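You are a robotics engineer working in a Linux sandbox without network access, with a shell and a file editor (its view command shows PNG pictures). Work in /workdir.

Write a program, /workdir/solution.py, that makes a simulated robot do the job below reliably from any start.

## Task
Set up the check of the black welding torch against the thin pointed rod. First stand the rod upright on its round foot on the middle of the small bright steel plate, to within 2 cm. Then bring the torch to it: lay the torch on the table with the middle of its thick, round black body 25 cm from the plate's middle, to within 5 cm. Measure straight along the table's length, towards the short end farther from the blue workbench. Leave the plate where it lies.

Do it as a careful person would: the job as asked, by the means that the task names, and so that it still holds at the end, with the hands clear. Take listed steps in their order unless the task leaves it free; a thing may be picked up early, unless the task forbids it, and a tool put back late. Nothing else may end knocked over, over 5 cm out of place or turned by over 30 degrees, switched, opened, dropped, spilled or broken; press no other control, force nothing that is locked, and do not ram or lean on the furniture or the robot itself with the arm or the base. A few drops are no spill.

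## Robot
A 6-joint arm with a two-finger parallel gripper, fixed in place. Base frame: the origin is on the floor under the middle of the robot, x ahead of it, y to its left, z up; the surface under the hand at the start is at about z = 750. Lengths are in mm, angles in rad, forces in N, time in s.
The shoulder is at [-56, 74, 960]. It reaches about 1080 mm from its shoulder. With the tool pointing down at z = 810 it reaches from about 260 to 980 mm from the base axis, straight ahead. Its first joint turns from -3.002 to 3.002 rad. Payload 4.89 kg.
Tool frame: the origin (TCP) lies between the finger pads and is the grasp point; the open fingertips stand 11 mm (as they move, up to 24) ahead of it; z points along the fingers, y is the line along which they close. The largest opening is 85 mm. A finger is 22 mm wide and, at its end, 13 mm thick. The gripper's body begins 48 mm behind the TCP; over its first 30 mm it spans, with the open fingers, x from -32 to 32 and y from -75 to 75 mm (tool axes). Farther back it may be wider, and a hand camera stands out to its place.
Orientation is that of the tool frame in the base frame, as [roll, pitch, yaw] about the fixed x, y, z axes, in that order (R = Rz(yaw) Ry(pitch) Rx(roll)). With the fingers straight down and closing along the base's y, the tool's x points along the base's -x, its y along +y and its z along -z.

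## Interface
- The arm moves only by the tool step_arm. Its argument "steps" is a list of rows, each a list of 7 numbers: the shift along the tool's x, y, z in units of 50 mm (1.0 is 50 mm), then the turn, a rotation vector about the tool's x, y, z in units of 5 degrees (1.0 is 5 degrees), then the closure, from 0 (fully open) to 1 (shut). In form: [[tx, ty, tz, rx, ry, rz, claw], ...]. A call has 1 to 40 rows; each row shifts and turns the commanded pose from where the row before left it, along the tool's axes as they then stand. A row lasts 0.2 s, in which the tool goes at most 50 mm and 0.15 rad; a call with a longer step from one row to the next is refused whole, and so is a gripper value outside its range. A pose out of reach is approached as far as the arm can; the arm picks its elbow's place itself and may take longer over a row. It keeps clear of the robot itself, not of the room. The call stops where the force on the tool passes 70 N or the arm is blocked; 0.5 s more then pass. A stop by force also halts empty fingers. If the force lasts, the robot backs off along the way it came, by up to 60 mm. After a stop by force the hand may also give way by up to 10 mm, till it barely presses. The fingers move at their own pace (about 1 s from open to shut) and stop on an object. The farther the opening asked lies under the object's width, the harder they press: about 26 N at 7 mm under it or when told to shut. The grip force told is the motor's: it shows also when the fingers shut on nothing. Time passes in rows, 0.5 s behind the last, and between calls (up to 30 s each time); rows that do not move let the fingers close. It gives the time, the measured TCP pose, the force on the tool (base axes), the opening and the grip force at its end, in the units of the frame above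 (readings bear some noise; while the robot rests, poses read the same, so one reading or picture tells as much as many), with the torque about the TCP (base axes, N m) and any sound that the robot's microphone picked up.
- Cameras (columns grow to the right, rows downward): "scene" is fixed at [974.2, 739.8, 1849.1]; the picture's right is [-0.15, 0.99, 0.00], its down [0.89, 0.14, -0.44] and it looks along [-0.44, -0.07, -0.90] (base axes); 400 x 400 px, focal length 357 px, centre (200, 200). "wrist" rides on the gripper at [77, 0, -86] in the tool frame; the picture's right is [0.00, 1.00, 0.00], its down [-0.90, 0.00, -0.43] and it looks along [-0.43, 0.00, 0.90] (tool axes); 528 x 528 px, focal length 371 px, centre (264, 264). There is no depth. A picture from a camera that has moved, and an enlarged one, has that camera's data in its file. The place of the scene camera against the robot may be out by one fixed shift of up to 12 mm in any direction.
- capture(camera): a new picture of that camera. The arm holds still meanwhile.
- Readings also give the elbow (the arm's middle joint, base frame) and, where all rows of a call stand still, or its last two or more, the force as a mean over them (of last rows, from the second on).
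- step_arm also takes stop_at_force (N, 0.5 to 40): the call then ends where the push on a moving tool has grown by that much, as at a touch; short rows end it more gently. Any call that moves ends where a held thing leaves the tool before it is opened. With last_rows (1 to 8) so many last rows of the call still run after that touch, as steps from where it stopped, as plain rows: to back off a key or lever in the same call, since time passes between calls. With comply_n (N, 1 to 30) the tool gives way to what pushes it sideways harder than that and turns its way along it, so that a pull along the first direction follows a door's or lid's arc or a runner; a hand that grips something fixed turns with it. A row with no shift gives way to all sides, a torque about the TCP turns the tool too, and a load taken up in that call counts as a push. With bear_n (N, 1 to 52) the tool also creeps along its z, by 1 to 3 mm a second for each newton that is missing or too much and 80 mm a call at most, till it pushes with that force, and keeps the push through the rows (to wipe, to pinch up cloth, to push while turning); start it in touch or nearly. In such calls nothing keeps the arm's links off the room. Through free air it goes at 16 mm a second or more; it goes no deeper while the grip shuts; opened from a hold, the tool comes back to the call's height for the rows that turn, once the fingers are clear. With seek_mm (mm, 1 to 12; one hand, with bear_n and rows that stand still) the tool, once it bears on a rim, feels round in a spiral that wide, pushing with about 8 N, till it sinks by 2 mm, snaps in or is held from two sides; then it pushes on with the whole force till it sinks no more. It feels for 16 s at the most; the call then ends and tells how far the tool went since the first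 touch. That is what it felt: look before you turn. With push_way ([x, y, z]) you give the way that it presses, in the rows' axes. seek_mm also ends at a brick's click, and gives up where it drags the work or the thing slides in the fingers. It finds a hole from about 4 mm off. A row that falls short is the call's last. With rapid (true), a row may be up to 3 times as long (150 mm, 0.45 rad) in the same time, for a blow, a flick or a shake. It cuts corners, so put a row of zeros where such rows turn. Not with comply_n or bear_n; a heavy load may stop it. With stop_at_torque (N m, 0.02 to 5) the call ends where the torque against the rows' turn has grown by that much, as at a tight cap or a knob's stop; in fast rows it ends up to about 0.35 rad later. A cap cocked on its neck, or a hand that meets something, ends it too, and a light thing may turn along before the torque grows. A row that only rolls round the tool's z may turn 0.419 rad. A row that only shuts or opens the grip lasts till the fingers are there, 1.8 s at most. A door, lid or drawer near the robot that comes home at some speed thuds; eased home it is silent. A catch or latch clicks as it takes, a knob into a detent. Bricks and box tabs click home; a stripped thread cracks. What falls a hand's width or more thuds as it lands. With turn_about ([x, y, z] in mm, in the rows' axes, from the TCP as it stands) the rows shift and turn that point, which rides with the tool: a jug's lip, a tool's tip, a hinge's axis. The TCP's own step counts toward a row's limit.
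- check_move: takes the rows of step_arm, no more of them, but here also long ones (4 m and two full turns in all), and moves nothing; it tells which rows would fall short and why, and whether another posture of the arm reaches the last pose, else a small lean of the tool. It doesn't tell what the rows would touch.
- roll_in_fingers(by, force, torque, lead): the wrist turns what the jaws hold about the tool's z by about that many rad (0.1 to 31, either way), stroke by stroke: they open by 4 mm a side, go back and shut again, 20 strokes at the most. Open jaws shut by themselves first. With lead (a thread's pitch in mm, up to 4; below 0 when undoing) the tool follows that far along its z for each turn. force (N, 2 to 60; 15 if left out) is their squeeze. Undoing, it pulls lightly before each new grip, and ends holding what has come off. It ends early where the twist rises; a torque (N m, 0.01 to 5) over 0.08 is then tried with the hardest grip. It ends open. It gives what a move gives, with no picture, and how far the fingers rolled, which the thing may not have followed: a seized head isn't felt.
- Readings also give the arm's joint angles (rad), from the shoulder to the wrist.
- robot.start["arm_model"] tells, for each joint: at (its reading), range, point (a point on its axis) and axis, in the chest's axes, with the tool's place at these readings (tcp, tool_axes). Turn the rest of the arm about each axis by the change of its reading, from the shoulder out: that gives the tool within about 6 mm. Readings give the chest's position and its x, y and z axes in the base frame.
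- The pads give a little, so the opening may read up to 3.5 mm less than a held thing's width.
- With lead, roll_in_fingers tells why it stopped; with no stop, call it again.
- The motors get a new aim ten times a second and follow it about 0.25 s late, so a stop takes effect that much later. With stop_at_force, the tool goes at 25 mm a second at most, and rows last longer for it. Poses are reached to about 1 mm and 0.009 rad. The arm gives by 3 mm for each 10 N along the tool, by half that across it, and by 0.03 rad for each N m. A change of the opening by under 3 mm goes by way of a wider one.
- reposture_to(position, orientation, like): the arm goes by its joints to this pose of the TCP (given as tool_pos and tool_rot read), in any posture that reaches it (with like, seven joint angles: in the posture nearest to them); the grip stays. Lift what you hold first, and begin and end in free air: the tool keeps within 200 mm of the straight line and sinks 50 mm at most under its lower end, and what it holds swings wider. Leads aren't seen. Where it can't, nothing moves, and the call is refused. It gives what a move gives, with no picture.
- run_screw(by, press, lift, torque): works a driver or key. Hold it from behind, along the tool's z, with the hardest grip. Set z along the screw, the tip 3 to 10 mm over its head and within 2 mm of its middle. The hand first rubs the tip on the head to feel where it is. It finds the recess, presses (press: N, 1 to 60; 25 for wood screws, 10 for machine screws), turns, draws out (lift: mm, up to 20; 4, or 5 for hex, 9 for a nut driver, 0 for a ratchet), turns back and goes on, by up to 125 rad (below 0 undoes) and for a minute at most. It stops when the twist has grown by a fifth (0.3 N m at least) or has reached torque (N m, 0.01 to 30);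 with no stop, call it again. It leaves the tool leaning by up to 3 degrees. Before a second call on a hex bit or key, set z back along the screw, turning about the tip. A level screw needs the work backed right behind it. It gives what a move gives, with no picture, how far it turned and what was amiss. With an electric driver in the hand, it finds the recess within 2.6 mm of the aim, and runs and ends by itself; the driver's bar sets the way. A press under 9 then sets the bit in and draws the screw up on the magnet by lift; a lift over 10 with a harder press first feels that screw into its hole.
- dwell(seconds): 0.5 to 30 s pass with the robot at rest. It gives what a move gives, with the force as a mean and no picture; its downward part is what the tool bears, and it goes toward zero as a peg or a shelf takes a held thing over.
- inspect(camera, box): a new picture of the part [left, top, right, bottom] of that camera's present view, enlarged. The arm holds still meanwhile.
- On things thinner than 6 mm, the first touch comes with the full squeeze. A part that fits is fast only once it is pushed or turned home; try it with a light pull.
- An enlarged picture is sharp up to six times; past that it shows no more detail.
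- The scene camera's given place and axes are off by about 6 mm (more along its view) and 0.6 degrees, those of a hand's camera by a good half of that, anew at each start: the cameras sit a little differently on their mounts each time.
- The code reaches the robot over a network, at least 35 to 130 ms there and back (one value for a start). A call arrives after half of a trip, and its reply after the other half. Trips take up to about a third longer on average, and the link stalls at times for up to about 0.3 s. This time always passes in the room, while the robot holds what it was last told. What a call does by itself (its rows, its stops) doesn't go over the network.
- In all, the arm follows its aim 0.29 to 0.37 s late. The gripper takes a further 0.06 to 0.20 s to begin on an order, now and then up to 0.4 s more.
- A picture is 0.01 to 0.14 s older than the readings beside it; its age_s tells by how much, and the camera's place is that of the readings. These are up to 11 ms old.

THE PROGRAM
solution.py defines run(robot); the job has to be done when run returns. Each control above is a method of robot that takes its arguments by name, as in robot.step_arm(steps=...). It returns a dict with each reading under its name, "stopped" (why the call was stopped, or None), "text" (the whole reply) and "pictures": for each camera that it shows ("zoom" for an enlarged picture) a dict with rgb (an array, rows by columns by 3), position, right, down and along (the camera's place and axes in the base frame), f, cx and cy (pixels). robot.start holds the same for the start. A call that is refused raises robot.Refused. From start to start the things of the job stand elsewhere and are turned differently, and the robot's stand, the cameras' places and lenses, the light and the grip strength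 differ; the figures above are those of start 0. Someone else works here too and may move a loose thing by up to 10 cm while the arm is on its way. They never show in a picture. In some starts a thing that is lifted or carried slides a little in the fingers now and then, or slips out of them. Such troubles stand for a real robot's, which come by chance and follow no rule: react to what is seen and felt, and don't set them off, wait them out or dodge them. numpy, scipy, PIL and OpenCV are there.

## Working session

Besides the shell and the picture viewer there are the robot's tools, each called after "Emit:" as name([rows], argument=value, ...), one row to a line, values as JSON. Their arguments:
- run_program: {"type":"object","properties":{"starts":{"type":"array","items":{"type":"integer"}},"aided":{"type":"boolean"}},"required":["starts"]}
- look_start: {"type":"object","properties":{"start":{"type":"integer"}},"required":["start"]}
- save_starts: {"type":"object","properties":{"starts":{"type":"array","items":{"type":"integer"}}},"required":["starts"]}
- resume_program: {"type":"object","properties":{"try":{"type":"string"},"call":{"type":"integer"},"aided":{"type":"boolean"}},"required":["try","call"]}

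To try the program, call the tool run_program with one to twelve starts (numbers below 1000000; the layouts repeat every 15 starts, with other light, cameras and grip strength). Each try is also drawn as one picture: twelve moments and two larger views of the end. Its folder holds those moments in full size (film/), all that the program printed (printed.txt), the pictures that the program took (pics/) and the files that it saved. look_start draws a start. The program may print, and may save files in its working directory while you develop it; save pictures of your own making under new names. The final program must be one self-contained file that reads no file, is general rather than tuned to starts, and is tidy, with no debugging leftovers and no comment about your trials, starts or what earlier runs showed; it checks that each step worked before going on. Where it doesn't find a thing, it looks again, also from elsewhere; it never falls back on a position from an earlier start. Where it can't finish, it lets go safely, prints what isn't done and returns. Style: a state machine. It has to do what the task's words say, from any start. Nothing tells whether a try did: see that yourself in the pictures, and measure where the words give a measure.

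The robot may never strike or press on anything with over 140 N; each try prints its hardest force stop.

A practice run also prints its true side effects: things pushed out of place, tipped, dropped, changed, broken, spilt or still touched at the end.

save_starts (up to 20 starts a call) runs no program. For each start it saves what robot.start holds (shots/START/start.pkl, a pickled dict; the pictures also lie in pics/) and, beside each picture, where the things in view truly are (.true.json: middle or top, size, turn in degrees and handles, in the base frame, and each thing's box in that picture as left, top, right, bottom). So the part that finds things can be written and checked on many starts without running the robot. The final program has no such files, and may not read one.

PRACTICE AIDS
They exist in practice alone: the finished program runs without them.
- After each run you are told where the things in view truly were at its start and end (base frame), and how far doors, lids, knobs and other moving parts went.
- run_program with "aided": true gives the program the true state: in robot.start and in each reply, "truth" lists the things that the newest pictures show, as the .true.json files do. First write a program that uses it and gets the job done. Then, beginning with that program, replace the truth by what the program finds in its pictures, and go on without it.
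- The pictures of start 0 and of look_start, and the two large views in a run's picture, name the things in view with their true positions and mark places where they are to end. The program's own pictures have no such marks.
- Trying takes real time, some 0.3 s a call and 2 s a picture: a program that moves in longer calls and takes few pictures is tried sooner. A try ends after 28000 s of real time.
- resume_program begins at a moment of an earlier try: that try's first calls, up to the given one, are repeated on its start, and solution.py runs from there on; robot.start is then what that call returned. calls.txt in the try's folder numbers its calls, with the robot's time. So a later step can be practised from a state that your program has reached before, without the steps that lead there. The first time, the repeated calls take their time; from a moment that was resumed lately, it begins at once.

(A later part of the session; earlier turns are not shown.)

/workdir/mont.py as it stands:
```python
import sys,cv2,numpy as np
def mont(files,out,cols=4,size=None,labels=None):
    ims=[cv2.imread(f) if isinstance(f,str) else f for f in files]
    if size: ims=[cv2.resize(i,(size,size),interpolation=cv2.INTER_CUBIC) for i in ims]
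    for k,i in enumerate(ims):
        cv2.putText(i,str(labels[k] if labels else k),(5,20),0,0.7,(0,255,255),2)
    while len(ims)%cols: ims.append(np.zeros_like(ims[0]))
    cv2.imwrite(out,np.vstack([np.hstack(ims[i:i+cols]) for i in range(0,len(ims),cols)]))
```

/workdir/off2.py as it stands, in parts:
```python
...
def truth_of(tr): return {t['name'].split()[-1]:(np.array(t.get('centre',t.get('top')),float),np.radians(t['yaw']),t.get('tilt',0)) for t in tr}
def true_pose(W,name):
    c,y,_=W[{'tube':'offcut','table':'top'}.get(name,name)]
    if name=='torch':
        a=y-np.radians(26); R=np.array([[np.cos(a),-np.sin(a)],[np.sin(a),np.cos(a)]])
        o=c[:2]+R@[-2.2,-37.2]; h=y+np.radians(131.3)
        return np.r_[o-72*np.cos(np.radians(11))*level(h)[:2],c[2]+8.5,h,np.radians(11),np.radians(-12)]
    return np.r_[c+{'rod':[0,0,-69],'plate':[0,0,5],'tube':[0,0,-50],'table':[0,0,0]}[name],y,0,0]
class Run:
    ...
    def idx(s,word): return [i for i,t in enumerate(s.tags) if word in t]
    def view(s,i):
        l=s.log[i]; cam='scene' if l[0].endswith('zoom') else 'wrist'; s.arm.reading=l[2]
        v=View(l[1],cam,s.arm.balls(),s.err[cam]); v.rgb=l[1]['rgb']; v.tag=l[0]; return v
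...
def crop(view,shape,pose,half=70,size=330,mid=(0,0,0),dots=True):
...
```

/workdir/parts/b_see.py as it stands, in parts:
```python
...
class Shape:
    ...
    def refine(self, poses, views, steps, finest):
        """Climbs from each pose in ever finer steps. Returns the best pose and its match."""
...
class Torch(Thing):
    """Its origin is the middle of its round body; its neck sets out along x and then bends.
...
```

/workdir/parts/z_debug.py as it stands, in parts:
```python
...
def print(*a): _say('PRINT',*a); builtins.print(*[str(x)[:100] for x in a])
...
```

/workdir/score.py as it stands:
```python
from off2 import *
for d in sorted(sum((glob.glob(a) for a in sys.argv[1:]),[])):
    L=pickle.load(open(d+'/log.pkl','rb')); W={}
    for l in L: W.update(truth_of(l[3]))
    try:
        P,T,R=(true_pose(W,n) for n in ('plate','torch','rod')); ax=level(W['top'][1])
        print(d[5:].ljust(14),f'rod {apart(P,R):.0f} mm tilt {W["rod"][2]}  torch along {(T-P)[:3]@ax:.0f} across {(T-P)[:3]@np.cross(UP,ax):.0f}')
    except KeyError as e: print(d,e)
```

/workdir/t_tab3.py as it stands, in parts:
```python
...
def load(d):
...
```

```bash
cd /workdir && python3 score.py 'runs/032*'; sed -n '/STAGED let go/,$p' runs/032_start51/out.txt | grep -v "bench\|table\|tube\|plate\| rod" | cut -c1-170 | head -90
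```

```text
032_start51    rod 1 mm tilt 1  torch along 252 across -3
032_start52    rod 1 mm tilt 1  torch along 250 across -1
032_start53    rod 2 mm tilt 1  torch along 248 across -1
032_start55    rod 3 mm tilt 1  torch along 254 across 1
032_start56    rod 2 mm tilt 0  torch along 257 across -4
STAGED let go
    #96 t=173.8 rows 1 -> [496.2, 670.2, 814.5] open 50.0 F [-0.1, -0.5, 0.2] 
    #97 t=175.1 rows 1 -> [494.7, 670.8, 815.2] open 35.2 F [-2.3, 2.9, 1.4] 
PRINT PLACE_TORCH: the arm did not get there (staged slip)
STATE recover
    #98 weigh -1.6 z 815.2 open 35.2
    #99 t=178.3 rows 37 -> [494.8, 670.9, 815.2] open 35.2 F [-2.6, 1.6, 0.0] stopped in row 6: the force on the tool changed by as much as was aske
    #100 weigh 0.0 z 815.3 open 35.2
    #101 t=181.3 rows 1 -> [496.8, 669.4, 815.2] open 62.1 F [0.5, 0.5, 0.2] 
    #102 t=183.4 rows 7 -> [476.8, 669.6, 904.1] open 62.1 F [-0.8, 0.6, 0.6] 
    #103 t=185.4 rows 6 -> [427.9, 671.3, 982.0] open 62.1 F [0.4, 0.1, -0.2] 
STATE survey
    #105 t=193.5 rows 36 -> [340.5, 578.6, 1189.4] open 85.2 F [-0.4, -0.2, 0.6] 
    #109 t=197.2 rows 12 -> [308.2, 439.4, 1191.8] open 85.2 F [0.1, 0.9, -0.8] 
    #113 t=199.8 rows 6 -> [147.1, 602.2, 1190.1] open 85.2 F [0.4, 0.7, -0.2] 
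    #117 t=202.4 rows 6 -> [-8.2, 688.4, 1189.9] open 85.2 F [-0.1, -0.6, 0.2] 
    #121 t=206.1 rows 12 -> [235.8, 687.0, 1188.9] open 85.2 F [1.5, 0.6, -0.1] 
  find torch True m=[0.38] [570. 676. 798. 181.  12. -14.] err [0. 5. 4.] 1deg 9.0s
STATE check_rod
    #125 t=239.2 rows 9 -> [305.4, 811.9, 1060.1] open 85.2 F [0.3, 0.2, -0.7] 
STATE check_torch
    #129 t=242.6 rows 8 -> [526.6, 580.6, 1092.9] open 85.2 F [0.0, -1.0, 0.8] 
  track torch True m=[0.41 0.4 ] [566. 674. 798. 181.  12. -14.] err [-4.  3.  4.] 1deg 1.8s
STATE pick_torch
    #133 t=249.7 rows 20 -> [426.4, 671.4, 949.3] open 85.2 F [0.1, 1.1, -0.2] 
  track torch True m=[0.39 0.39] [571. 674. 798. 181.  12. -14.] err [1. 3. 4.] 1deg 2.1s
    #136 t=254.0 rows 5 -> [478.4, 673.8, 868.9] open 61.9 F [-0.5, 0.2, 0.3] 
  track torch False m=[0.29 0.25] [571. 674. 798. 181.  12. -14.] err [1. 3. 4.] 1deg 1.6s
    #139 t=257.8 rows 5 -> [430.4, 669.1, 948.7] open 61.9 F [-0.8, 0.6, 0.2] 
STATE check_torch
    #141 t=262.7 rows 20 -> [526.6, 576.0, 1095.3] open 85.1 F [0.8, -0.1, 0.7] 
  track torch True m=[0.39 0.41] [566. 676. 798. 181.  12. -14.] err [-4.  5.  4.] 1deg 1.7s
STATE pick_torch
    #145 t=269.8 rows 20 -> [430.8, 675.2, 946.3] open 85.1 F [-0.2, 0.1, 0.5] 
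  track torch True m=[0.38 0.38] [571. 674. 798. 181.  12. -14.] err [1. 3. 4.] 1deg 1.6s
    #148 t=273.6 rows 5 -> [478.2, 670.3, 871.9] open 61.9 F [0.3, -0.4, -0.8] 
  track torch False m=[0.29 0.3 ] [571. 674. 798. 181.  12. -14.] err [1. 3. 4.] 1deg 2.2s
    #151 t=278.0 rows 5 -> [432.7, 674.3, 948.4] open 61.9 F [0.0, -0.6, 0.1] 
STATE check_torch
    #153 t=282.9 rows 20 -> [522.1, 574.8, 1094.7] open 85.3 F [0.5, 0.0, -0.7] 
  track torch True m=[0.43 0.43] [568. 674. 798. 179.  12. -14.] err [-2.  3.  4.] -1deg 1.9s
STATE pick_torch
    #157 t=290.3 rows 20 -> [431.3, 678.6, 946.7] open 85.3 F [0.2, -1.3, 0.1] 
  track torch True m=[0.34 0.39] [571. 675. 798. 182.  12. -14.] err [1. 3. 4.] 1deg 2.3s
    #160 t=294.8 rows 5 -> [479.2, 671.8, 871.8] open 62.1 F [-0.5, -0.7, -0.5] 
  track torch False m=[0.3  0.31] [571. 675. 798. 182.  12. -14.] err [1. 3. 4.] 1deg 1.6s
    #163 t=298.6 rows 5 -> [432.7, 670.9, 947.7] open 62.1 F [0.3, -0.1, -0.1] 
STATE check_torch
    #165 t=303.5 rows 20 -> [526.5, 577.4, 1095.4] open 85.4 F [-0.2, -0.2, 0.7] 
  track torch True m=[0.41 0.41] [570. 675. 798. 179.  12. -14.] err [-1.  4.  4.] -1deg 2.2s
STATE pick_torch
    #169 t=311.1 rows 20 -> [432.4, 677.7, 947.2] open 85.4 F [-0.2, -0.3, 0.3] 
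  track torch True m=[0.38 0.38] [571. 675. 798. 182.  12. -14.] err [1. 3. 4.] 1deg 2.3s
    #172 t=315.6 rows 5 -> [479.0, 669.8, 871.6] open 62.3 F [-0.2, 0.2, 0.2] 
  track torch False m=[0.31 0.31] [571. 675. 798. 182.  12. -14.] err [1. 3. 4.] 1deg 2.4s
    #175 t=320.1 rows 5 -> [433.0, 671.8, 949.1] open 62.3 F [-1.0, -0.3, -0.2] 
STATE check_torch
    #177 t=325.1 rows 20 -> [525.5, 578.0, 1094.5] open 85.2 F [0.1, -0.7, 0.3] 
  track torch True m=[0.4  0.42] [567. 674. 798. 179.  12. -14.] err [-3.  3.  4.] -1deg 2.2s
STATE pick_torch
    #181 t=332.7 rows 20 -> [429.7, 676.7, 946.7] open 85.2 F [-0.5, -1.0, -0.3] 
  track torch True m=[0.31 0.37] [571. 675. 798. 182.  12. -14.] err [1. 3. 4.] 1deg 2.5s
    #184 t=337.4 rows 5 -> [478.0, 671.5, 872.5] open 61.8 F [0.0, 1.2, 0.9] 
  track torch True m=[0.31 0.34] [ 571.  674.  798.  181.   12. -166.] err [0. 3. 4.] 1deg 2.4s
    #187 t=345.0 rows 19 -> [497.2, 672.8, 783.0] open 61.8 F [-0.3, -0.2, 0.7] stopped in row 19: the force on the tool changed by as much as was ask
    #188 t=347.2 rows 7 -> [478.1, 670.9, 871.4] open 61.8 F [0.0, -0.6, 0.3] 
    #189 t=349.3 rows 7 -> [430.9, 672.2, 950.9] open 61.8 F [0.9, -0.2, 0.1] 
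PRINT PICK_TORCH: the hand met something on its way to the torch
STATE recover
STATE survey
    #191 t=357.7 rows 37 -> [393.6, 462.5, 1191.6] open 85.1 F [-0.9, 0.9, 0.4] 
    #195 t=361.7 rows 13 -> [362.4, 323.3, 1187.4] open 85.1 F [0.2, 0.0, 0.3] 
    #199 t=364.4 rows 6 -> [202.1, 483.6, 1190.5] open 85.1 F [0.1, -0.3, 0.2] 
    #203 t=367.0 rows 6 -> [36.3, 648.2, 1187.7] open 85.1 F [-1.1, 0.1, 0.7] 
    #207 t=370.8 rows 12 -> [289.5, 569.2, 1193.8] open 85.1 F [-0.8, 0.2, -0.3] 
  find torch True m=[0.37] [569. 677. 798. 180.  12. -14.] err [-1.  6.  4.] 0deg 12.0s
STATE check_rod
    #211 t=404.7 rows 13 -> [257.3, 827.0, 1057.6] open 85.1 F [-0.7, 0.0, 0.4] 
STATE check_torch
    #215 t=408.9 rows 7 -> [481.2, 612.8, 1096.5] open 85.1 F [-0.2, -0.6, -0.7] 
  track torch True m=[0.41 0.42] [567. 674. 798. 180.  12. -14.] err [-4.  3.  4.] -1deg 2.4s
STATE pick_torch
    #219 t=418.5 rows 24 -> [427.3, 677.1, 946.6] open 85.1 F [0.1, 1.0, -0.1] 
  track torch True m=[0.36 0.36] [571. 674. 798. 181.  12. -14.] err [1. 3. 4.] 1deg 2.4s
    #222 t=423.1 rows 5 -> [478.9, 670.0, 870.3] open 62.0 F [-0.2, -0.7, -0.3] 
  track torch False m=[0.32 0.33] [571. 674. 798. 181.  12. -14.] err [1. 3. 4.] 1deg 2.4s
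    #225 t=427.8 rows 5 -> [432.2, 670.5, 946.6] open 62.0 F [-0.6, -0.3, -0.7] 
STATE check_torch
    #227 t=433.5 rows 24 -> [483.3, 611.6, 1095.3] open 85.0 F [0.8, 0.3, 0.5] 
  track torch True m=[0.43 0.43] [567. 675. 798. 180.  12. -14.] err [-3.  4.  4.] -0deg 2.3s
```

```bash
cd /workdir && for s in 52 53 55 56; do echo == $s; sed -n '/STAGED let go/,$p' runs/032_start$s/out.txt | grep "torch\|weigh\|stopped\|rows 1 " | cut -c1-150; done
```

```text
== 52
    #96 t=179.8 rows 1 -> [380.2, 732.4, 816.3] open 49.9 F [0.2, -0.2, 0.2] 
    #97 t=181.6 rows 1 -> [378.5, 733.3, 817.3] open 32.5 F [-3.0, 2.4, 1.0] 
    #98 weigh -1.0 z 817.3 open 32.5
    #99 t=184.6 rows 38 -> [378.7, 733.5, 817.4] open 32.5 F [-0.2, 3.3, 0.8] stopped in row 5: the force on the tool changed by as much as was aske
    #100 weigh -0.2 z 817.5 open 32.5
    #101 t=188.0 rows 1 -> [378.7, 733.5, 817.5] open 62.1 F [0.8, -0.5, -0.3] 
  find torch True m=[0.49] [453. 739. 797. 183.  12. -14.] err [1. 2. 1.] 1deg 10.8s
STATE check_torch
  track torch True m=[0.51 0.51] [450. 738. 797. 182.  12. -14.] err [-2.  0.  1.] -0deg 1.8s
STATE pick_torch
  track torch True m=[0.55 0.54] [449. 735. 797. 182.  12. -14.] err [-2. -2.  1.] -0deg 1.9s
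  track torch True m=[0.48 0.51] [449. 736. 797. 182.  12. -14.] err [-2. -1.  1.] -0deg 1.9s
    #140 t=268.0 rows 1 -> [376.0, 733.7, 782.2] open 35.6 F [-0.4, 1.7, 0.1] 
    #142 weigh 12.8 z 814.1 open 35.6
STATE place_torch
    #149 weigh 12.6 z 815.7 open 35.6
    #150 t=287.1 rows 37 -> [244.8, 777.2, 787.2] open 35.6 F [0.5, 1.2, -9.3] stopped in row 24: the force on the tool changed by as much as was ask
    #151 weigh 8.9 z 787.7 open 35.6
    #153 weigh 3.3 z 786.8 open 35.6
    #155 weigh 0.1 z 785.8 open 35.6
    #156 t=297.1 rows 1 -> [243.6, 776.3, 785.4] open 62.5 F [0.0, 0.1, -0.3] 
STATE check_torch
  track torch True m=[0.48 0.48] [313. 778. 797. 183.  12. -14.] err [-2. -1. -0.] -1deg 2.3s
  track torch True m=[0.48 0.48] [313. 778. 797. 182.  12. -14.] err [-2. -1. -0.] -1deg 2.2s
PRINT The rod stands on the middle of the plate, and the torch lies 25 cm from it.
== 53
    #98 t=209.6 rows 1 -> [505.3, 311.5, 812.1] open 50.9 F [0.0, 0.2, -0.2] 
    #99 t=211.7 rows 1 -> [507.5, 312.8, 814.4] open 37.6 F [6.9, 2.5, 5.1] 
    #100 weigh -4.5 z 814.5 open 37.6
    #101 t=214.5 rows 36 -> [508.9, 312.8, 815.7] open 33.1 F [7.1, 2.8, 3.2] stopped in row 4: the force on the tool changed by as much as was aske
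    #102 weigh -5.5 z 815.5 open 33.1
    #103 t=217.8 rows 1 -> [509.2, 313.0, 815.2] open 62.2 F [-0.4, 0.1, -0.9] 
  find torch True m=[0.6] [443. 288. 797.  19.  12. -14.] err [ 3. -2. -0.] -1deg 8.2s
STATE check_torch
  track torch True m=[0.58 0.58] [444. 288. 797.  19.  12. -14.] err [ 4. -1. -0.] -1deg 1.7s
STATE pick_torch
  track torch True m=[0.46 0.47] [445. 288. 797.  24.  12. -14.] err [ 5. -1. -0.] 5deg 1.5s
  track torch True m=[0.53 0.43] [444. 289. 797.  18.  12. -14.] err [ 4. -1. -0.] -1deg 1.9s
    #142 t=298.4 rows 1 -> [512.5, 316.6, 780.8] open 35.5 F [2.7, -1.2, -0.3] 
    #144 weigh 12.4 z 815.0 open 35.5
STATE place_torch
    #151 weigh 12.8 z 816.1 open 35.5
    #152 t=313.6 rows 37 -> [485.5, 342.7, 786.5] open 35.5 F [-0.3, 0.1, -12.1] stopped in row 23: the force on the tool changed by as much as was as
    #153 weigh 10.3 z 787.1 open 35.5
    #155 weigh 4.1 z 786.3 open 35.5
    #157 weigh -0.8 z 785.3 open 35.5
    #158 t=323.3 rows 1 -> [487.3, 344.0, 785.7] open 62.5 F [0.4, -0.2, -0.1] 
STATE check_torch
  track torch True m=[0.6 0.6] [419. 330. 797.   9.  12. -14.] err [ 4. -2. -0.] -1deg 2.3s
  track torch True m=[0.57 0.58] [420. 331. 797.   8.  12. -14.] err [ 5. -0. -0.] -1deg 2.3s
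PRINT The rod stands on the middle of the plate, and the torch lies 25 cm from it.
== 55
    #98 t=186.6 rows 1 -> [437.4, 545.4, 812.6] open 50.1 F [-0.8, -0.5, -0.5] 
    #99 t=188.7 rows 1 -> [435.8, 546.1, 813.1] open 36.8 F [-4.0, -0.7, 2.4] 
    #100 weigh -2.0 z 813.1 open 36.8
    #101 t=191.7 rows 36 -> [435.9, 546.4, 813.1] open 36.8 F [-2.6, -2.1, 0.5] stopped in row 4: the force on the tool changed by as much as was aske
    #102 weigh -0.9 z 813.3 open 36.8
    #103 t=195.0 rows 1 -> [436.2, 547.0, 813.2] open 61.9 F [-0.3, -0.1, -1.1] 
  find torch True m=[0.55] [506. 539. 797. 171.  12. -14.] err [-2.  6.  4.] 0deg 11.1s
STATE check_torch
  track torch True m=[0.52 0.52] [508. 539. 797. 169.  12. -14.] err [-0.  5.  4.] -1deg 1.6s
STATE pick_torch
  track torch True m=[0.5 0.5] [508. 537. 797. 171.  12. -14.] err [-0.  4.  4.] 1deg 1.8s
  track torch True m=[0.48 0.48] [505. 538. 797. 171.  12. -14.] err [-3.  5.  4.] 1deg 1.8s
    #142 t=276.9 rows 1 -> [434.0, 548.1, 783.3] open 34.7 F [-2.8, -5.5, 5.5] 
    #144 weigh 13.0 z 814.1 open 34.7
STATE place_torch
    #151 weigh 12.9 z 815.1 open 34.7
    #152 t=296.1 rows 37 -> [324.4, 566.8, 782.5] open 34.7 F [0.9, 1.1, -8.1] stopped in row 26: the force on the tool changed by as much as was ask
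    #153 weigh 10.7 z 782.6 open 34.7
    #155 weigh 4.2 z 782.6 open 34.7
    #157 weigh -4.5 z 782.5 open 34.7
    #158 t=305.7 rows 1 -> [323.9, 566.2, 782.3] open 61.8 F [0.5, -0.2, 0.6] 
STATE check_torch
  track torch True m=[0.5  0.47] [397. 574. 797. 181.  12. -14.] err [-2. 10.  5.] 2deg BAD 2.4s
  track torch True m=[0.51 0.5 ] [397. 574. 797. 181.  12. -14.] err [-2. 10.  5.] 2deg BAD 2.2s
PRINT The rod stands on the middle of the plate, and the torch lies 25 cm from it.
== 56
    #142 t=273.8 rows 1 -> [321.8, 659.5, 814.1] open 50.3 F [0.9, 2.2, 1.8] 
    #143 t=275.3 rows 1 -> [319.4, 659.0, 813.9] open 35.4 F [-4.1, 2.1, 2.3] 
    #144 weigh -2.5 z 814.0 open 35.4
    #145 t=278.6 rows 36 -> [319.4, 658.8, 813.9] open 35.4 F [-1.6, 2.5, 0.9] stopped in row 6: the force on the tool changed by as much as was aske
    #146 weigh -0.4 z 814.0 open 35.4
    #147 t=282.0 rows 1 -> [319.4, 658.8, 814.0] open 62.2 F [-0.7, 0.4, 0.5] 
  find torch True m=[0.47] [393. 669. 797. 186.  12. -14.] err [-2.  5.  6.] 2deg BAD 10.7s
STATE check_torch
  track torch True m=[0.44 0.48] [ 394.  668.  797.  185.   12. -166.] err [-1.  4.  6.] 0deg 2.6s
STATE pick_torch
  track torch True m=[0.36 0.42] [ 393.  666.  797.  193.   12. -166.] err [-2.  2.  6.] 8deg 2.5s
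  track torch True m=[0.42 0.37] [ 391.  666.  797.  195.   12. -166.] err [-4.  1.  6.] 11deg 2.4s
      truth: torch [310. 693. 783.]->[308. 684. 786.] yaw 56.0 tilt 98
    #186 t=368.3 rows 1 -> [321.4, 650.4, 781.2] open 34.7 F [-3.5, 1.1, 1.6] 
    #188 weigh 12.9 z 814.0 open 34.7
STATE place_torch
    #195 weigh 12.7 z 814.9 open 34.7
    #196 t=388.2 rows 37 -> [201.6, 709.9, 783.7] open 34.7 F [0.4, 0.7, -9.7] stopped in row 25: the force on the tool changed by as much as was ask
    #197 weigh 10.2 z 784.0 open 34.7
    #199 weigh 1.2 z 783.6 open 34.7
    #200 t=394.4 rows 1 -> [201.2, 709.6, 784.0] open 62.4 F [-0.7, -0.7, 0.8] 
STATE check_torch
  track torch True m=[0.45 0.45] [ 274.  722.  797.  187.   12. -166.] err [-1.  2.  4.] -0deg 2.5s
  track torch True m=[0.4  0.46] [274. 722. 797. 187.  12. -14.] err [-1.  2.  4.] -1deg 2.7s
PRINT The rod stands on the middle of the plate, and the torch lies 25 cm from it.
```

```bash
cd /workdir && cat off2.py showlog.py; python3 - <<'EOF'
import pickle
for s in (51,55,56,52):
    L=pickle.load(open(f'/workdir/runs/032_start{s}/log.pkl','rb')); last=None
    for l in L:
        t={x['name'].split()[-1]:x for x in l[3]}
        if 'torch' in t:
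            x=t['torch']; k=(tuple(x['centre']),x['tilt'],x['yaw'])
            if k!=last: print(s,l[0],{q:v for q,v in x.items() if q not in('name','box')},t.get('nozzle',{}).get('centre'))
            last=k
EOF
```

```text
"""offline harness for the assembled program"""
import pickle,glob,time,sys,os,types,numpy as np,cv2
from mont import mont
np.set_printoptions(suppress=True,linewidth=200,precision=2)
src=''.join(open(f'parts/{p}.py').read() for p in ('a_head','b_see','c_move','d_job'))
S=types.ModuleType('S'); sys.modules['S']=S; exec(compile(src,'S','exec'),S.__dict__)
globals().update({k:v for k,v in S.__dict__.items() if not k.startswith('__')})
class Fake:
    Refused=KeyError
    def __init__(s,start): s.start=start
def truth_of(tr): return {t['name'].split()[-1]:(np.array(t.get('centre',t.get('top')),float),np.radians(t['yaw']),t.get('tilt',0)) for t in tr}
def true_pose(W,name):
    c,y,_=W[{'tube':'offcut','table':'top'}.get(name,name)]
    if name=='torch':
        a=y-np.radians(26); R=np.array([[np.cos(a),-np.sin(a)],[np.sin(a),np.cos(a)]])
        o=c[:2]+R@[-2.2,-37.2]; h=y+np.radians(131.3)
        return np.r_[o-72*np.cos(np.radians(11))*level(h)[:2],c[2]+8.5,h,np.radians(11),np.radians(-12)]
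    return np.r_[c+{'rod':[0,0,-69],'plate':[0,0,5],'tube':[0,0,-50],'table':[0,0,0]}[name],y,0,0]
class Run:
    def __init__(s,d):
        s.d=d; s.start=pickle.load(open(d+'/start.pkl','rb')); s.log=pickle.load(open(d+'/log.pkl','rb'))
        s.job=Job(Fake(s.start)); s.arm=s.job.arm; s.err,s.z=pickle.load(open(d+'/cal.pkl','rb'))
        s.Ws=[]; W=truth_of(s.start.get('truth') or [])
        for l in s.log: W.update(truth_of(l[3])); s.Ws.append(dict(W))
        for w in s.Ws:
            for k,v in W.items(): w.setdefault(k,v)
        s.tags=[l[0] for l in s.log]
        if 'top' in W: s.table=s.arm.table=true_pose(W,'table')
    def idx(s,word): return [i for i,t in enumerate(s.tags) if word in t]
    def view(s,i):
        l=s.log[i]; cam='scene' if l[0].endswith('zoom') else 'wrist'; s.arm.reading=l[2]
        v=View(l[1],cam,s.arm.balls(),s.err[cam]); v.rgb=l[1]['rgb']; v.tag=l[0]; return v
    def survey(s): return [s.view(i) for i in s.idx('survey')[:10]]
    def at(s,i):
        for t in s.job.things:
            try: t.pose=true_pose(s.Ws[i],t.name)
            except KeyError: t.pose=None
        return s.job
def crop(view,shape,pose,half=70,size=330,mid=(0,0,0),dots=True):
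    A=axes_of(pose); c=pose[:3]+A@np.array(mid,float); u=view.pixels(c)
    if not np.isfinite(u).all(): return np.zeros((size,size,3),np.uint8)
    k=size/(2*half*view.focal/np.linalg.norm(c-view.eye))
    im=np.ascontiguousarray(view.rgb[:,:,::-1]).copy(); im[~view.open]=im[~view.open]//2+np.array([0,0,60],np.uint8)
    im=cv2.warpAffine(im,np.array([[k,0,size/2-k*(u[0]-.5)],[0,k,size/2-k*(u[1]-.5)]]),(size,size),flags=cv2.INTER_CUBIC)
    p,n=shape.outline(((view.eye-pose[:3])@A)[None]); p=pose[:3]+np.reshape(p,(-1,3))@A.T
    for (x,y),t in zip((view.pixels(p)-u)*k+size/2,shape.tone):
        if dots and np.isfinite(x) and abs(x)<1e4 and abs(y)<1e4: cv2.circle(im,(int(x*16),int(y*16)),22,{1:(0,255,0),-1:(0,0,255),0:(0,255,255)}[int(t)],-1,cv2.LINE_AA,4)
    return im
import pickle,sys
from mont import *
L=pickle.load(open(sys.argv[1]+'/log.pkl','rb'))
sel=L if len(sys.argv)<3 else [l for l in L if l[0] in sys.argv[2:]]
mont([np.ascontiguousarray(l[1]['rgb'][:,:,::-1]) for l in sel],'v/a.png',cols=5 if len(sel)>9 else 4,size=400 if len(sel)>9 else 500,labels=[l[0] for l in sel])
51 1_find_table_zoom {'centre': [695.0, 534.0, 789.0], 'size': [214.0, 98.0, 328.0], 'yaw': 26.0, 'tilt': 92, 'foot_top_z': [709.0, 868.0]} None
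51 92_place_torch {'centre': [697.0, 535.0, 827.0], 'size': [214.0, 98.0, 328.0], 'yaw': 25.0, 'tilt': 88, 'foot_top_z': [754.0, 900.0]} [553.0, 614.0, 816.0]
51 106_survey {'centre': [487.0, 706.0, 785.0], 'size': [214.0, 98.0, 328.0], 'yaw': 49.0, 'tilt': 101, 'foot_top_z': [702.0, 867.0]} [324.0, 718.0, 764.0]
51 591_place_torch {'centre': [488.0, 706.0, 816.0], 'size': [214.0, 98.0, 328.0], 'yaw': 49.0, 'tilt': 101, 'foot_top_z': [731.0, 902.0]} [326.0, 719.0, 794.0]
51 595_place_torch {'centre': [409.0, 779.0, 815.0], 'size': [214.0, 98.0, 328.0], 'yaw': 48.0, 'tilt': 103, 'foot_top_z': [718.0, 911.0]} [246.0, 792.0, 794.0]
51 609_check_rod {'centre': [408.0, 777.0, 785.0], 'size': [214.0, 98.0, 328.0], 'yaw': 48.0, 'tilt': 101, 'foot_top_z': [702.0, 867.0]} [246.0, 791.0, 764.0]
55 1_find_table_zoom {'centre': [695.0, 534.0, 789.0], 'size': [214.0, 98.0, 328.0], 'yaw': 26.0, 'tilt': 92, 'foot_top_z': [709.0, 868.0]} [553.0, 612.0, 761.0]
55 94_place_torch {'centre': [695.0, 536.0, 827.0], 'size': [214.0, 98.0, 328.0], 'yaw': 24.0, 'tilt': 89, 'foot_top_z': [756.0, 899.0]} [554.0, 619.0, 813.0]
55 108_survey {'centre': [432.0, 582.0, 785.0], 'size': [214.0, 98.0, 328.0], 'yaw': 39.0, 'tilt': 101, 'foot_top_z': [702.0, 867.0]} [274.0, 624.0, 764.0]
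55 145_place_torch {'centre': [434.0, 584.0, 815.0], 'size': [214.0, 98.0, 328.0], 'yaw': 39.0, 'tilt': 101, 'foot_top_z': [729.0, 901.0]} [276.0, 625.0, 795.0]
55 149_place_torch {'centre': [315.0, 600.0, 816.0], 'size': [214.0, 98.0, 328.0], 'yaw': 48.0, 'tilt': 102, 'foot_top_z': [730.0, 902.0]} [153.0, 613.0, 794.0]
55 163_check_rod {'centre': [316.0, 600.0, 784.0], 'size': [214.0, 98.0, 328.0], 'yaw': 48.0, 'tilt': 101, 'foot_top_z': [701.0, 867.0]} [154.0, 615.0, 762.0]
56 1_find_table_zoom {'centre': [730.0, 498.0, 789.0], 'size': [214.0, 98.0, 328.0], 'yaw': 26.0, 'tilt': 92, 'foot_top_z': [709.0, 868.0]} [589.0, 576.0, 761.0]
56 138_place_torch {'centre': [734.0, 498.0, 822.0], 'size': [214.0, 98.0, 328.0], 'yaw': 25.0, 'tilt': 87, 'foot_top_z': [750.0, 895.0]} [590.0, 577.0, 813.0]
56 152_survey {'centre': [310.0, 693.0, 783.0], 'size': [214.0, 98.0, 328.0], 'yaw': 53.0, 'tilt': 102, 'foot_top_z': [690.0, 876.0]} None
56 189_place_torch {'centre': [311.0, 685.0, 815.0], 'size': [214.0, 98.0, 328.0], 'yaw': 56.0, 'tilt': 99, 'foot_top_z': [736.0, 894.0]} [148.0, 677.0, 798.0]
56 193_place_torch {'centre': [189.0, 745.0, 816.0], 'size': [214.0, 98.0, 328.0], 'yaw': 56.0, 'tilt': 100, 'foot_top_z': [736.0, 896.0]} [27.0, 736.0, 798.0]
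56 205_check_rod {'centre': [189.0, 745.0, 785.0], 'size': [214.0, 98.0, 328.0], 'yaw': 56.0, 'tilt': 101, 'foot_top_z': [702.0, 867.0]} [27.0, 736.0, 764.0]
52 1_find_table_zoom {'centre': [730.0, 499.0, 789.0], 'size': [214.0, 98.0, 328.0], 'yaw': 26.0, 'tilt': 92, 'foot_top_z': [709.0, 868.0]} None
52 92_place_torch {'centre': [730.0, 497.0, 824.0], 'size': [214.0, 98.0, 328.0], 'yaw': 26.0, 'tilt': 88, 'foot_top_z': [751.0, 897.0]} [586.0, 575.0, 814.0]
52 106_survey {'centre': [367.0, 769.0, 788.0], 'size': [214.0, 98.0, 328.0], 'yaw': 51.0, 'tilt': 94, 'foot_top_z': [709.0, 866.0]} None
52 143_place_torch {'centre': [367.0, 766.0, 822.0], 'size': [214.0, 98.0, 328.0], 'yaw': 51.0, 'tilt': 89, 'foot_top_z': [757.0, 888.0]} [203.0, 776.0, 811.0]
52 147_place_torch {'centre': [236.0, 812.0, 823.0], 'size': [214.0, 98.0, 328.0], 'yaw': 51.0, 'tilt': 90, 'foot_top_z': [759.0, 887.0]} [73.0, 822.0, 812.0]
52 161_check_rod {'centre': [231.0, 809.0, 789.0], 'size': [214.0, 98.0, 328.0], 'yaw': 52.0, 'tilt': 92, 'foot_top_z': [709.0, 868.0]} [70.0, 819.0, 761.0]
```

```bash
cd /workdir && cat > t_alt.py <<'EOF'
from off2 import *
ims=[]
for s in (51,55,56,52):
    R=Run(f'runs/032_start{s}')
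    ids=[i for i in range(len(R.log)) if R.log[i][0].split('_',1)[1] in('check_torch','pick_torch') and truth_of(R.log[i][3]).get('torch') is not None]
    slip=int(R.log[R.idx('place_torch')[0]][0].split('_')[0])
    ids=[i for i in ids if int(R.log[i][0].split('_')[0])>slip][:3]
    views=[R.view(i+k) for i in ids for k in (0,1)]
    p=true_pose(R.Ws[ids[0]],'torch')
    starts=[np.r_[p[:2],z,p[3],np.radians(pt),np.radians(r)] for z in (793,798) for pt in (5,11) for r in (-30,-14,5,20)]
    q,m=Torch.shape.refine(np.array(starts),views,(4,4,3,0.04,0.04,0.12),0.5)
    q0,m0=Torch.shape.refine(np.r_[p[:2],797.5,p[3],Torch.pitch,Torch.rolls[0]],views,Torch.steps,0.75)
    print(s,np.r_[q[:3],np.degrees(q[3:])],round(m,2),'| usual',np.r_[q0[:3],np.degrees(q0[3:])],round(m0,2))
    ims+=[crop(v,Torch.shape,q,half=190,size=480,mid=(90,0,0)) for v in views[::2]]
mont(ims,'v/a.png',cols=3,size=480)
EOF
python3 t_alt.py
```

```text
51 [567.19 674.77 796.75 181.73   5.     1.95] 0.51 | usual [567.19 674.27 797.5  181.37  11.5  -14.  ] 0.45
55 [507.89 537.85 795.   171.73   4.71   1.56] 0.63 | usual [507.89 537.85 797.5  171.73  11.5  -14.  ] 0.51
56 [396.41 668.66 793.5  187.16   3.85  19.61] 0.54 | usual [394.66 667.91 797.5  186.45  11.5  -14.  ] 0.47
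52 [448.85 734.69 796.5  181.44   9.28  13.12] 0.52 | usual [449.1  735.69 797.5  181.94  11.5  -14.  ] 0.54
```

View /workdir/v/a.png

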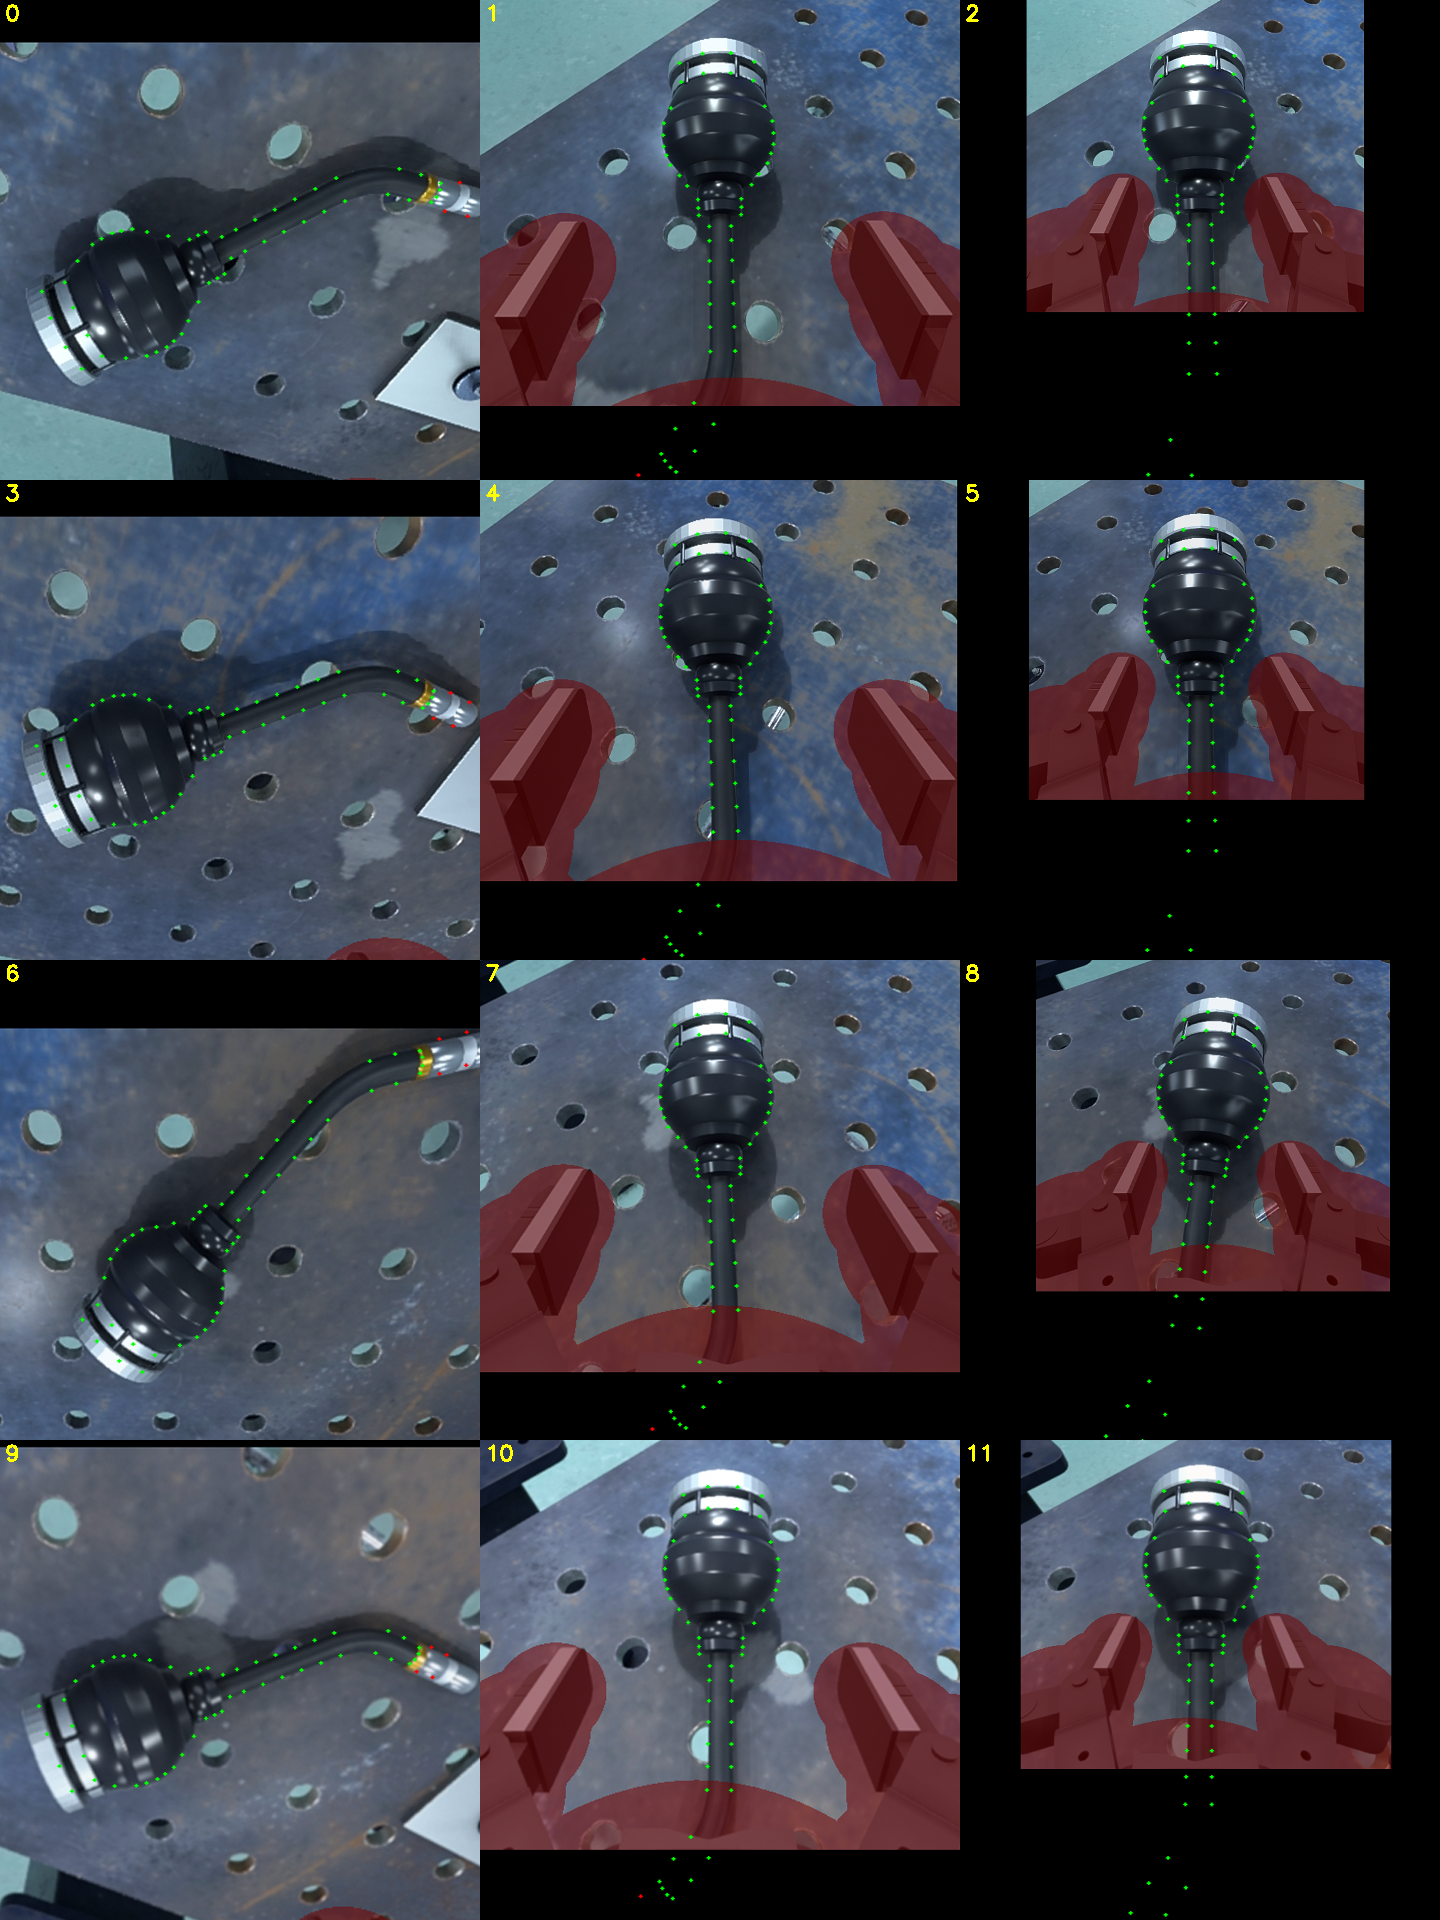

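```bash
cd /workdir && cat > t_alt2.py <<'EOF'
from off2 import *
rolls=np.radians([-31,-14,0,13]); pit=np.arcsin((36.5-52*np.sin(rolls))/245); print(np.degrees(pit))
for d in sorted(glob.glob('runs/032*')+glob.glob('runs/029*')+glob.glob('runs/022*')):
    R=Run(d); out=[]
    ids=[i for i in range(len(R.log)) if R.log[i][0].split('_',1)[1] in('check_torch','pick_torch')]
    ids=ids[:3]+[i for i in ids[3:] if R.Ws[i]['torch'][2]!=92][:4]
    for i in ids:
        views=[R.view(i),R.view(i+1)]; p=true_pose(R.Ws[i],'torch')
        ms=[Torch.shape.refine(np.r_[p[:2],R.z+47.5,p[3],a,r],views,Torch.steps,0.75)[1] for a,r in zip(pit,rolls)]
        out.append(f"{R.Ws[i]['torch'][2]}:"+'/'.join('%02.0f'%(100*m) for m in ms))
    print(d[5:].ljust(12),'  '.join(out),flush=True)
EOF
python3 t_alt2.py
```

```text
[14.97 11.56  8.57  5.81]
022_start23  92:64/66/58/43  92:61/68/62/50  92:59/61/56/46
022_start30  92:56/65/54/43  92:60/62/58/54  92:60/59/54/51  82:48/35/32/27  82:47/38/31/28
022_start31  92:57/61/47/43  92:57/61/55/42  92:54/60/52/48
022_start32  92:60/61/59/40  92:56/64/62/53  92:49/56/58/46
022_start33  92:59/63/59/46  92:56/69/68/59  92:60/64/60/50
022_start34  92:61/65/53/44  92:56/63/60/49  92:55/59/52/50
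022_start35  92:58/65/57/42  92:63/63/55/56  92:57/60/54/51
022_start36  92:62/63/57/42  92:58/65/54/49  92:56/58/54/47
022_start37  92:64/66/55/46  92:54/58/57/48  92:52/59/51/52
022_start38  92:64/64/59/42  92:60/70/60/45  92:55/62/49/50
029_start59  92:56/63/59/43  92:63/61/62/52  92:58/61/55/54
029_start60  92:61/64/53/40  92:59/65/59/52  92:53/59/53/48
029_start61  92:56/61/62/41  92:56/63/64/57  92:49/54/53/50
029_start62  92:64/64/61/51  92:64/66/60/52  92:59/64/56/53
029_start63  92:49/57/55/46  92:57/51/53/48  92:54/54/51/47
029_start64  92:56/53/56/39  92:46/45/55/49  92:43/43/50/42
032_start51  92:56/63/47/40  92:52/61/54/42  92:55/61/49/34  101:33/41/48/48  101:38/34/41/43  101:32/27/33/41  101:32/42/46/47
032_start52  92:61/66/54/42  92:56/56/58/49  92:61/66/54/41  94:42/50/46/32  94:45/54/52/47  94:37/48/50/46
032_start53  92:62/62/59/44  92:58/59/63/52  92:64/63/59/42
032_start55  92:53/63/54/50  92:50/46/38/54  92:54/64/57/50  101:44/51/51/57  101:51/50/57/54  101:49/49/57/56  101:44/49/52/61
032_start56  92:55/58/52/44  92:47/46/48/49  92:57/61/53/43  102:41/44/42/51  102:39/42/42/44  102:40/37/40/46  101:44/45/46/53
```

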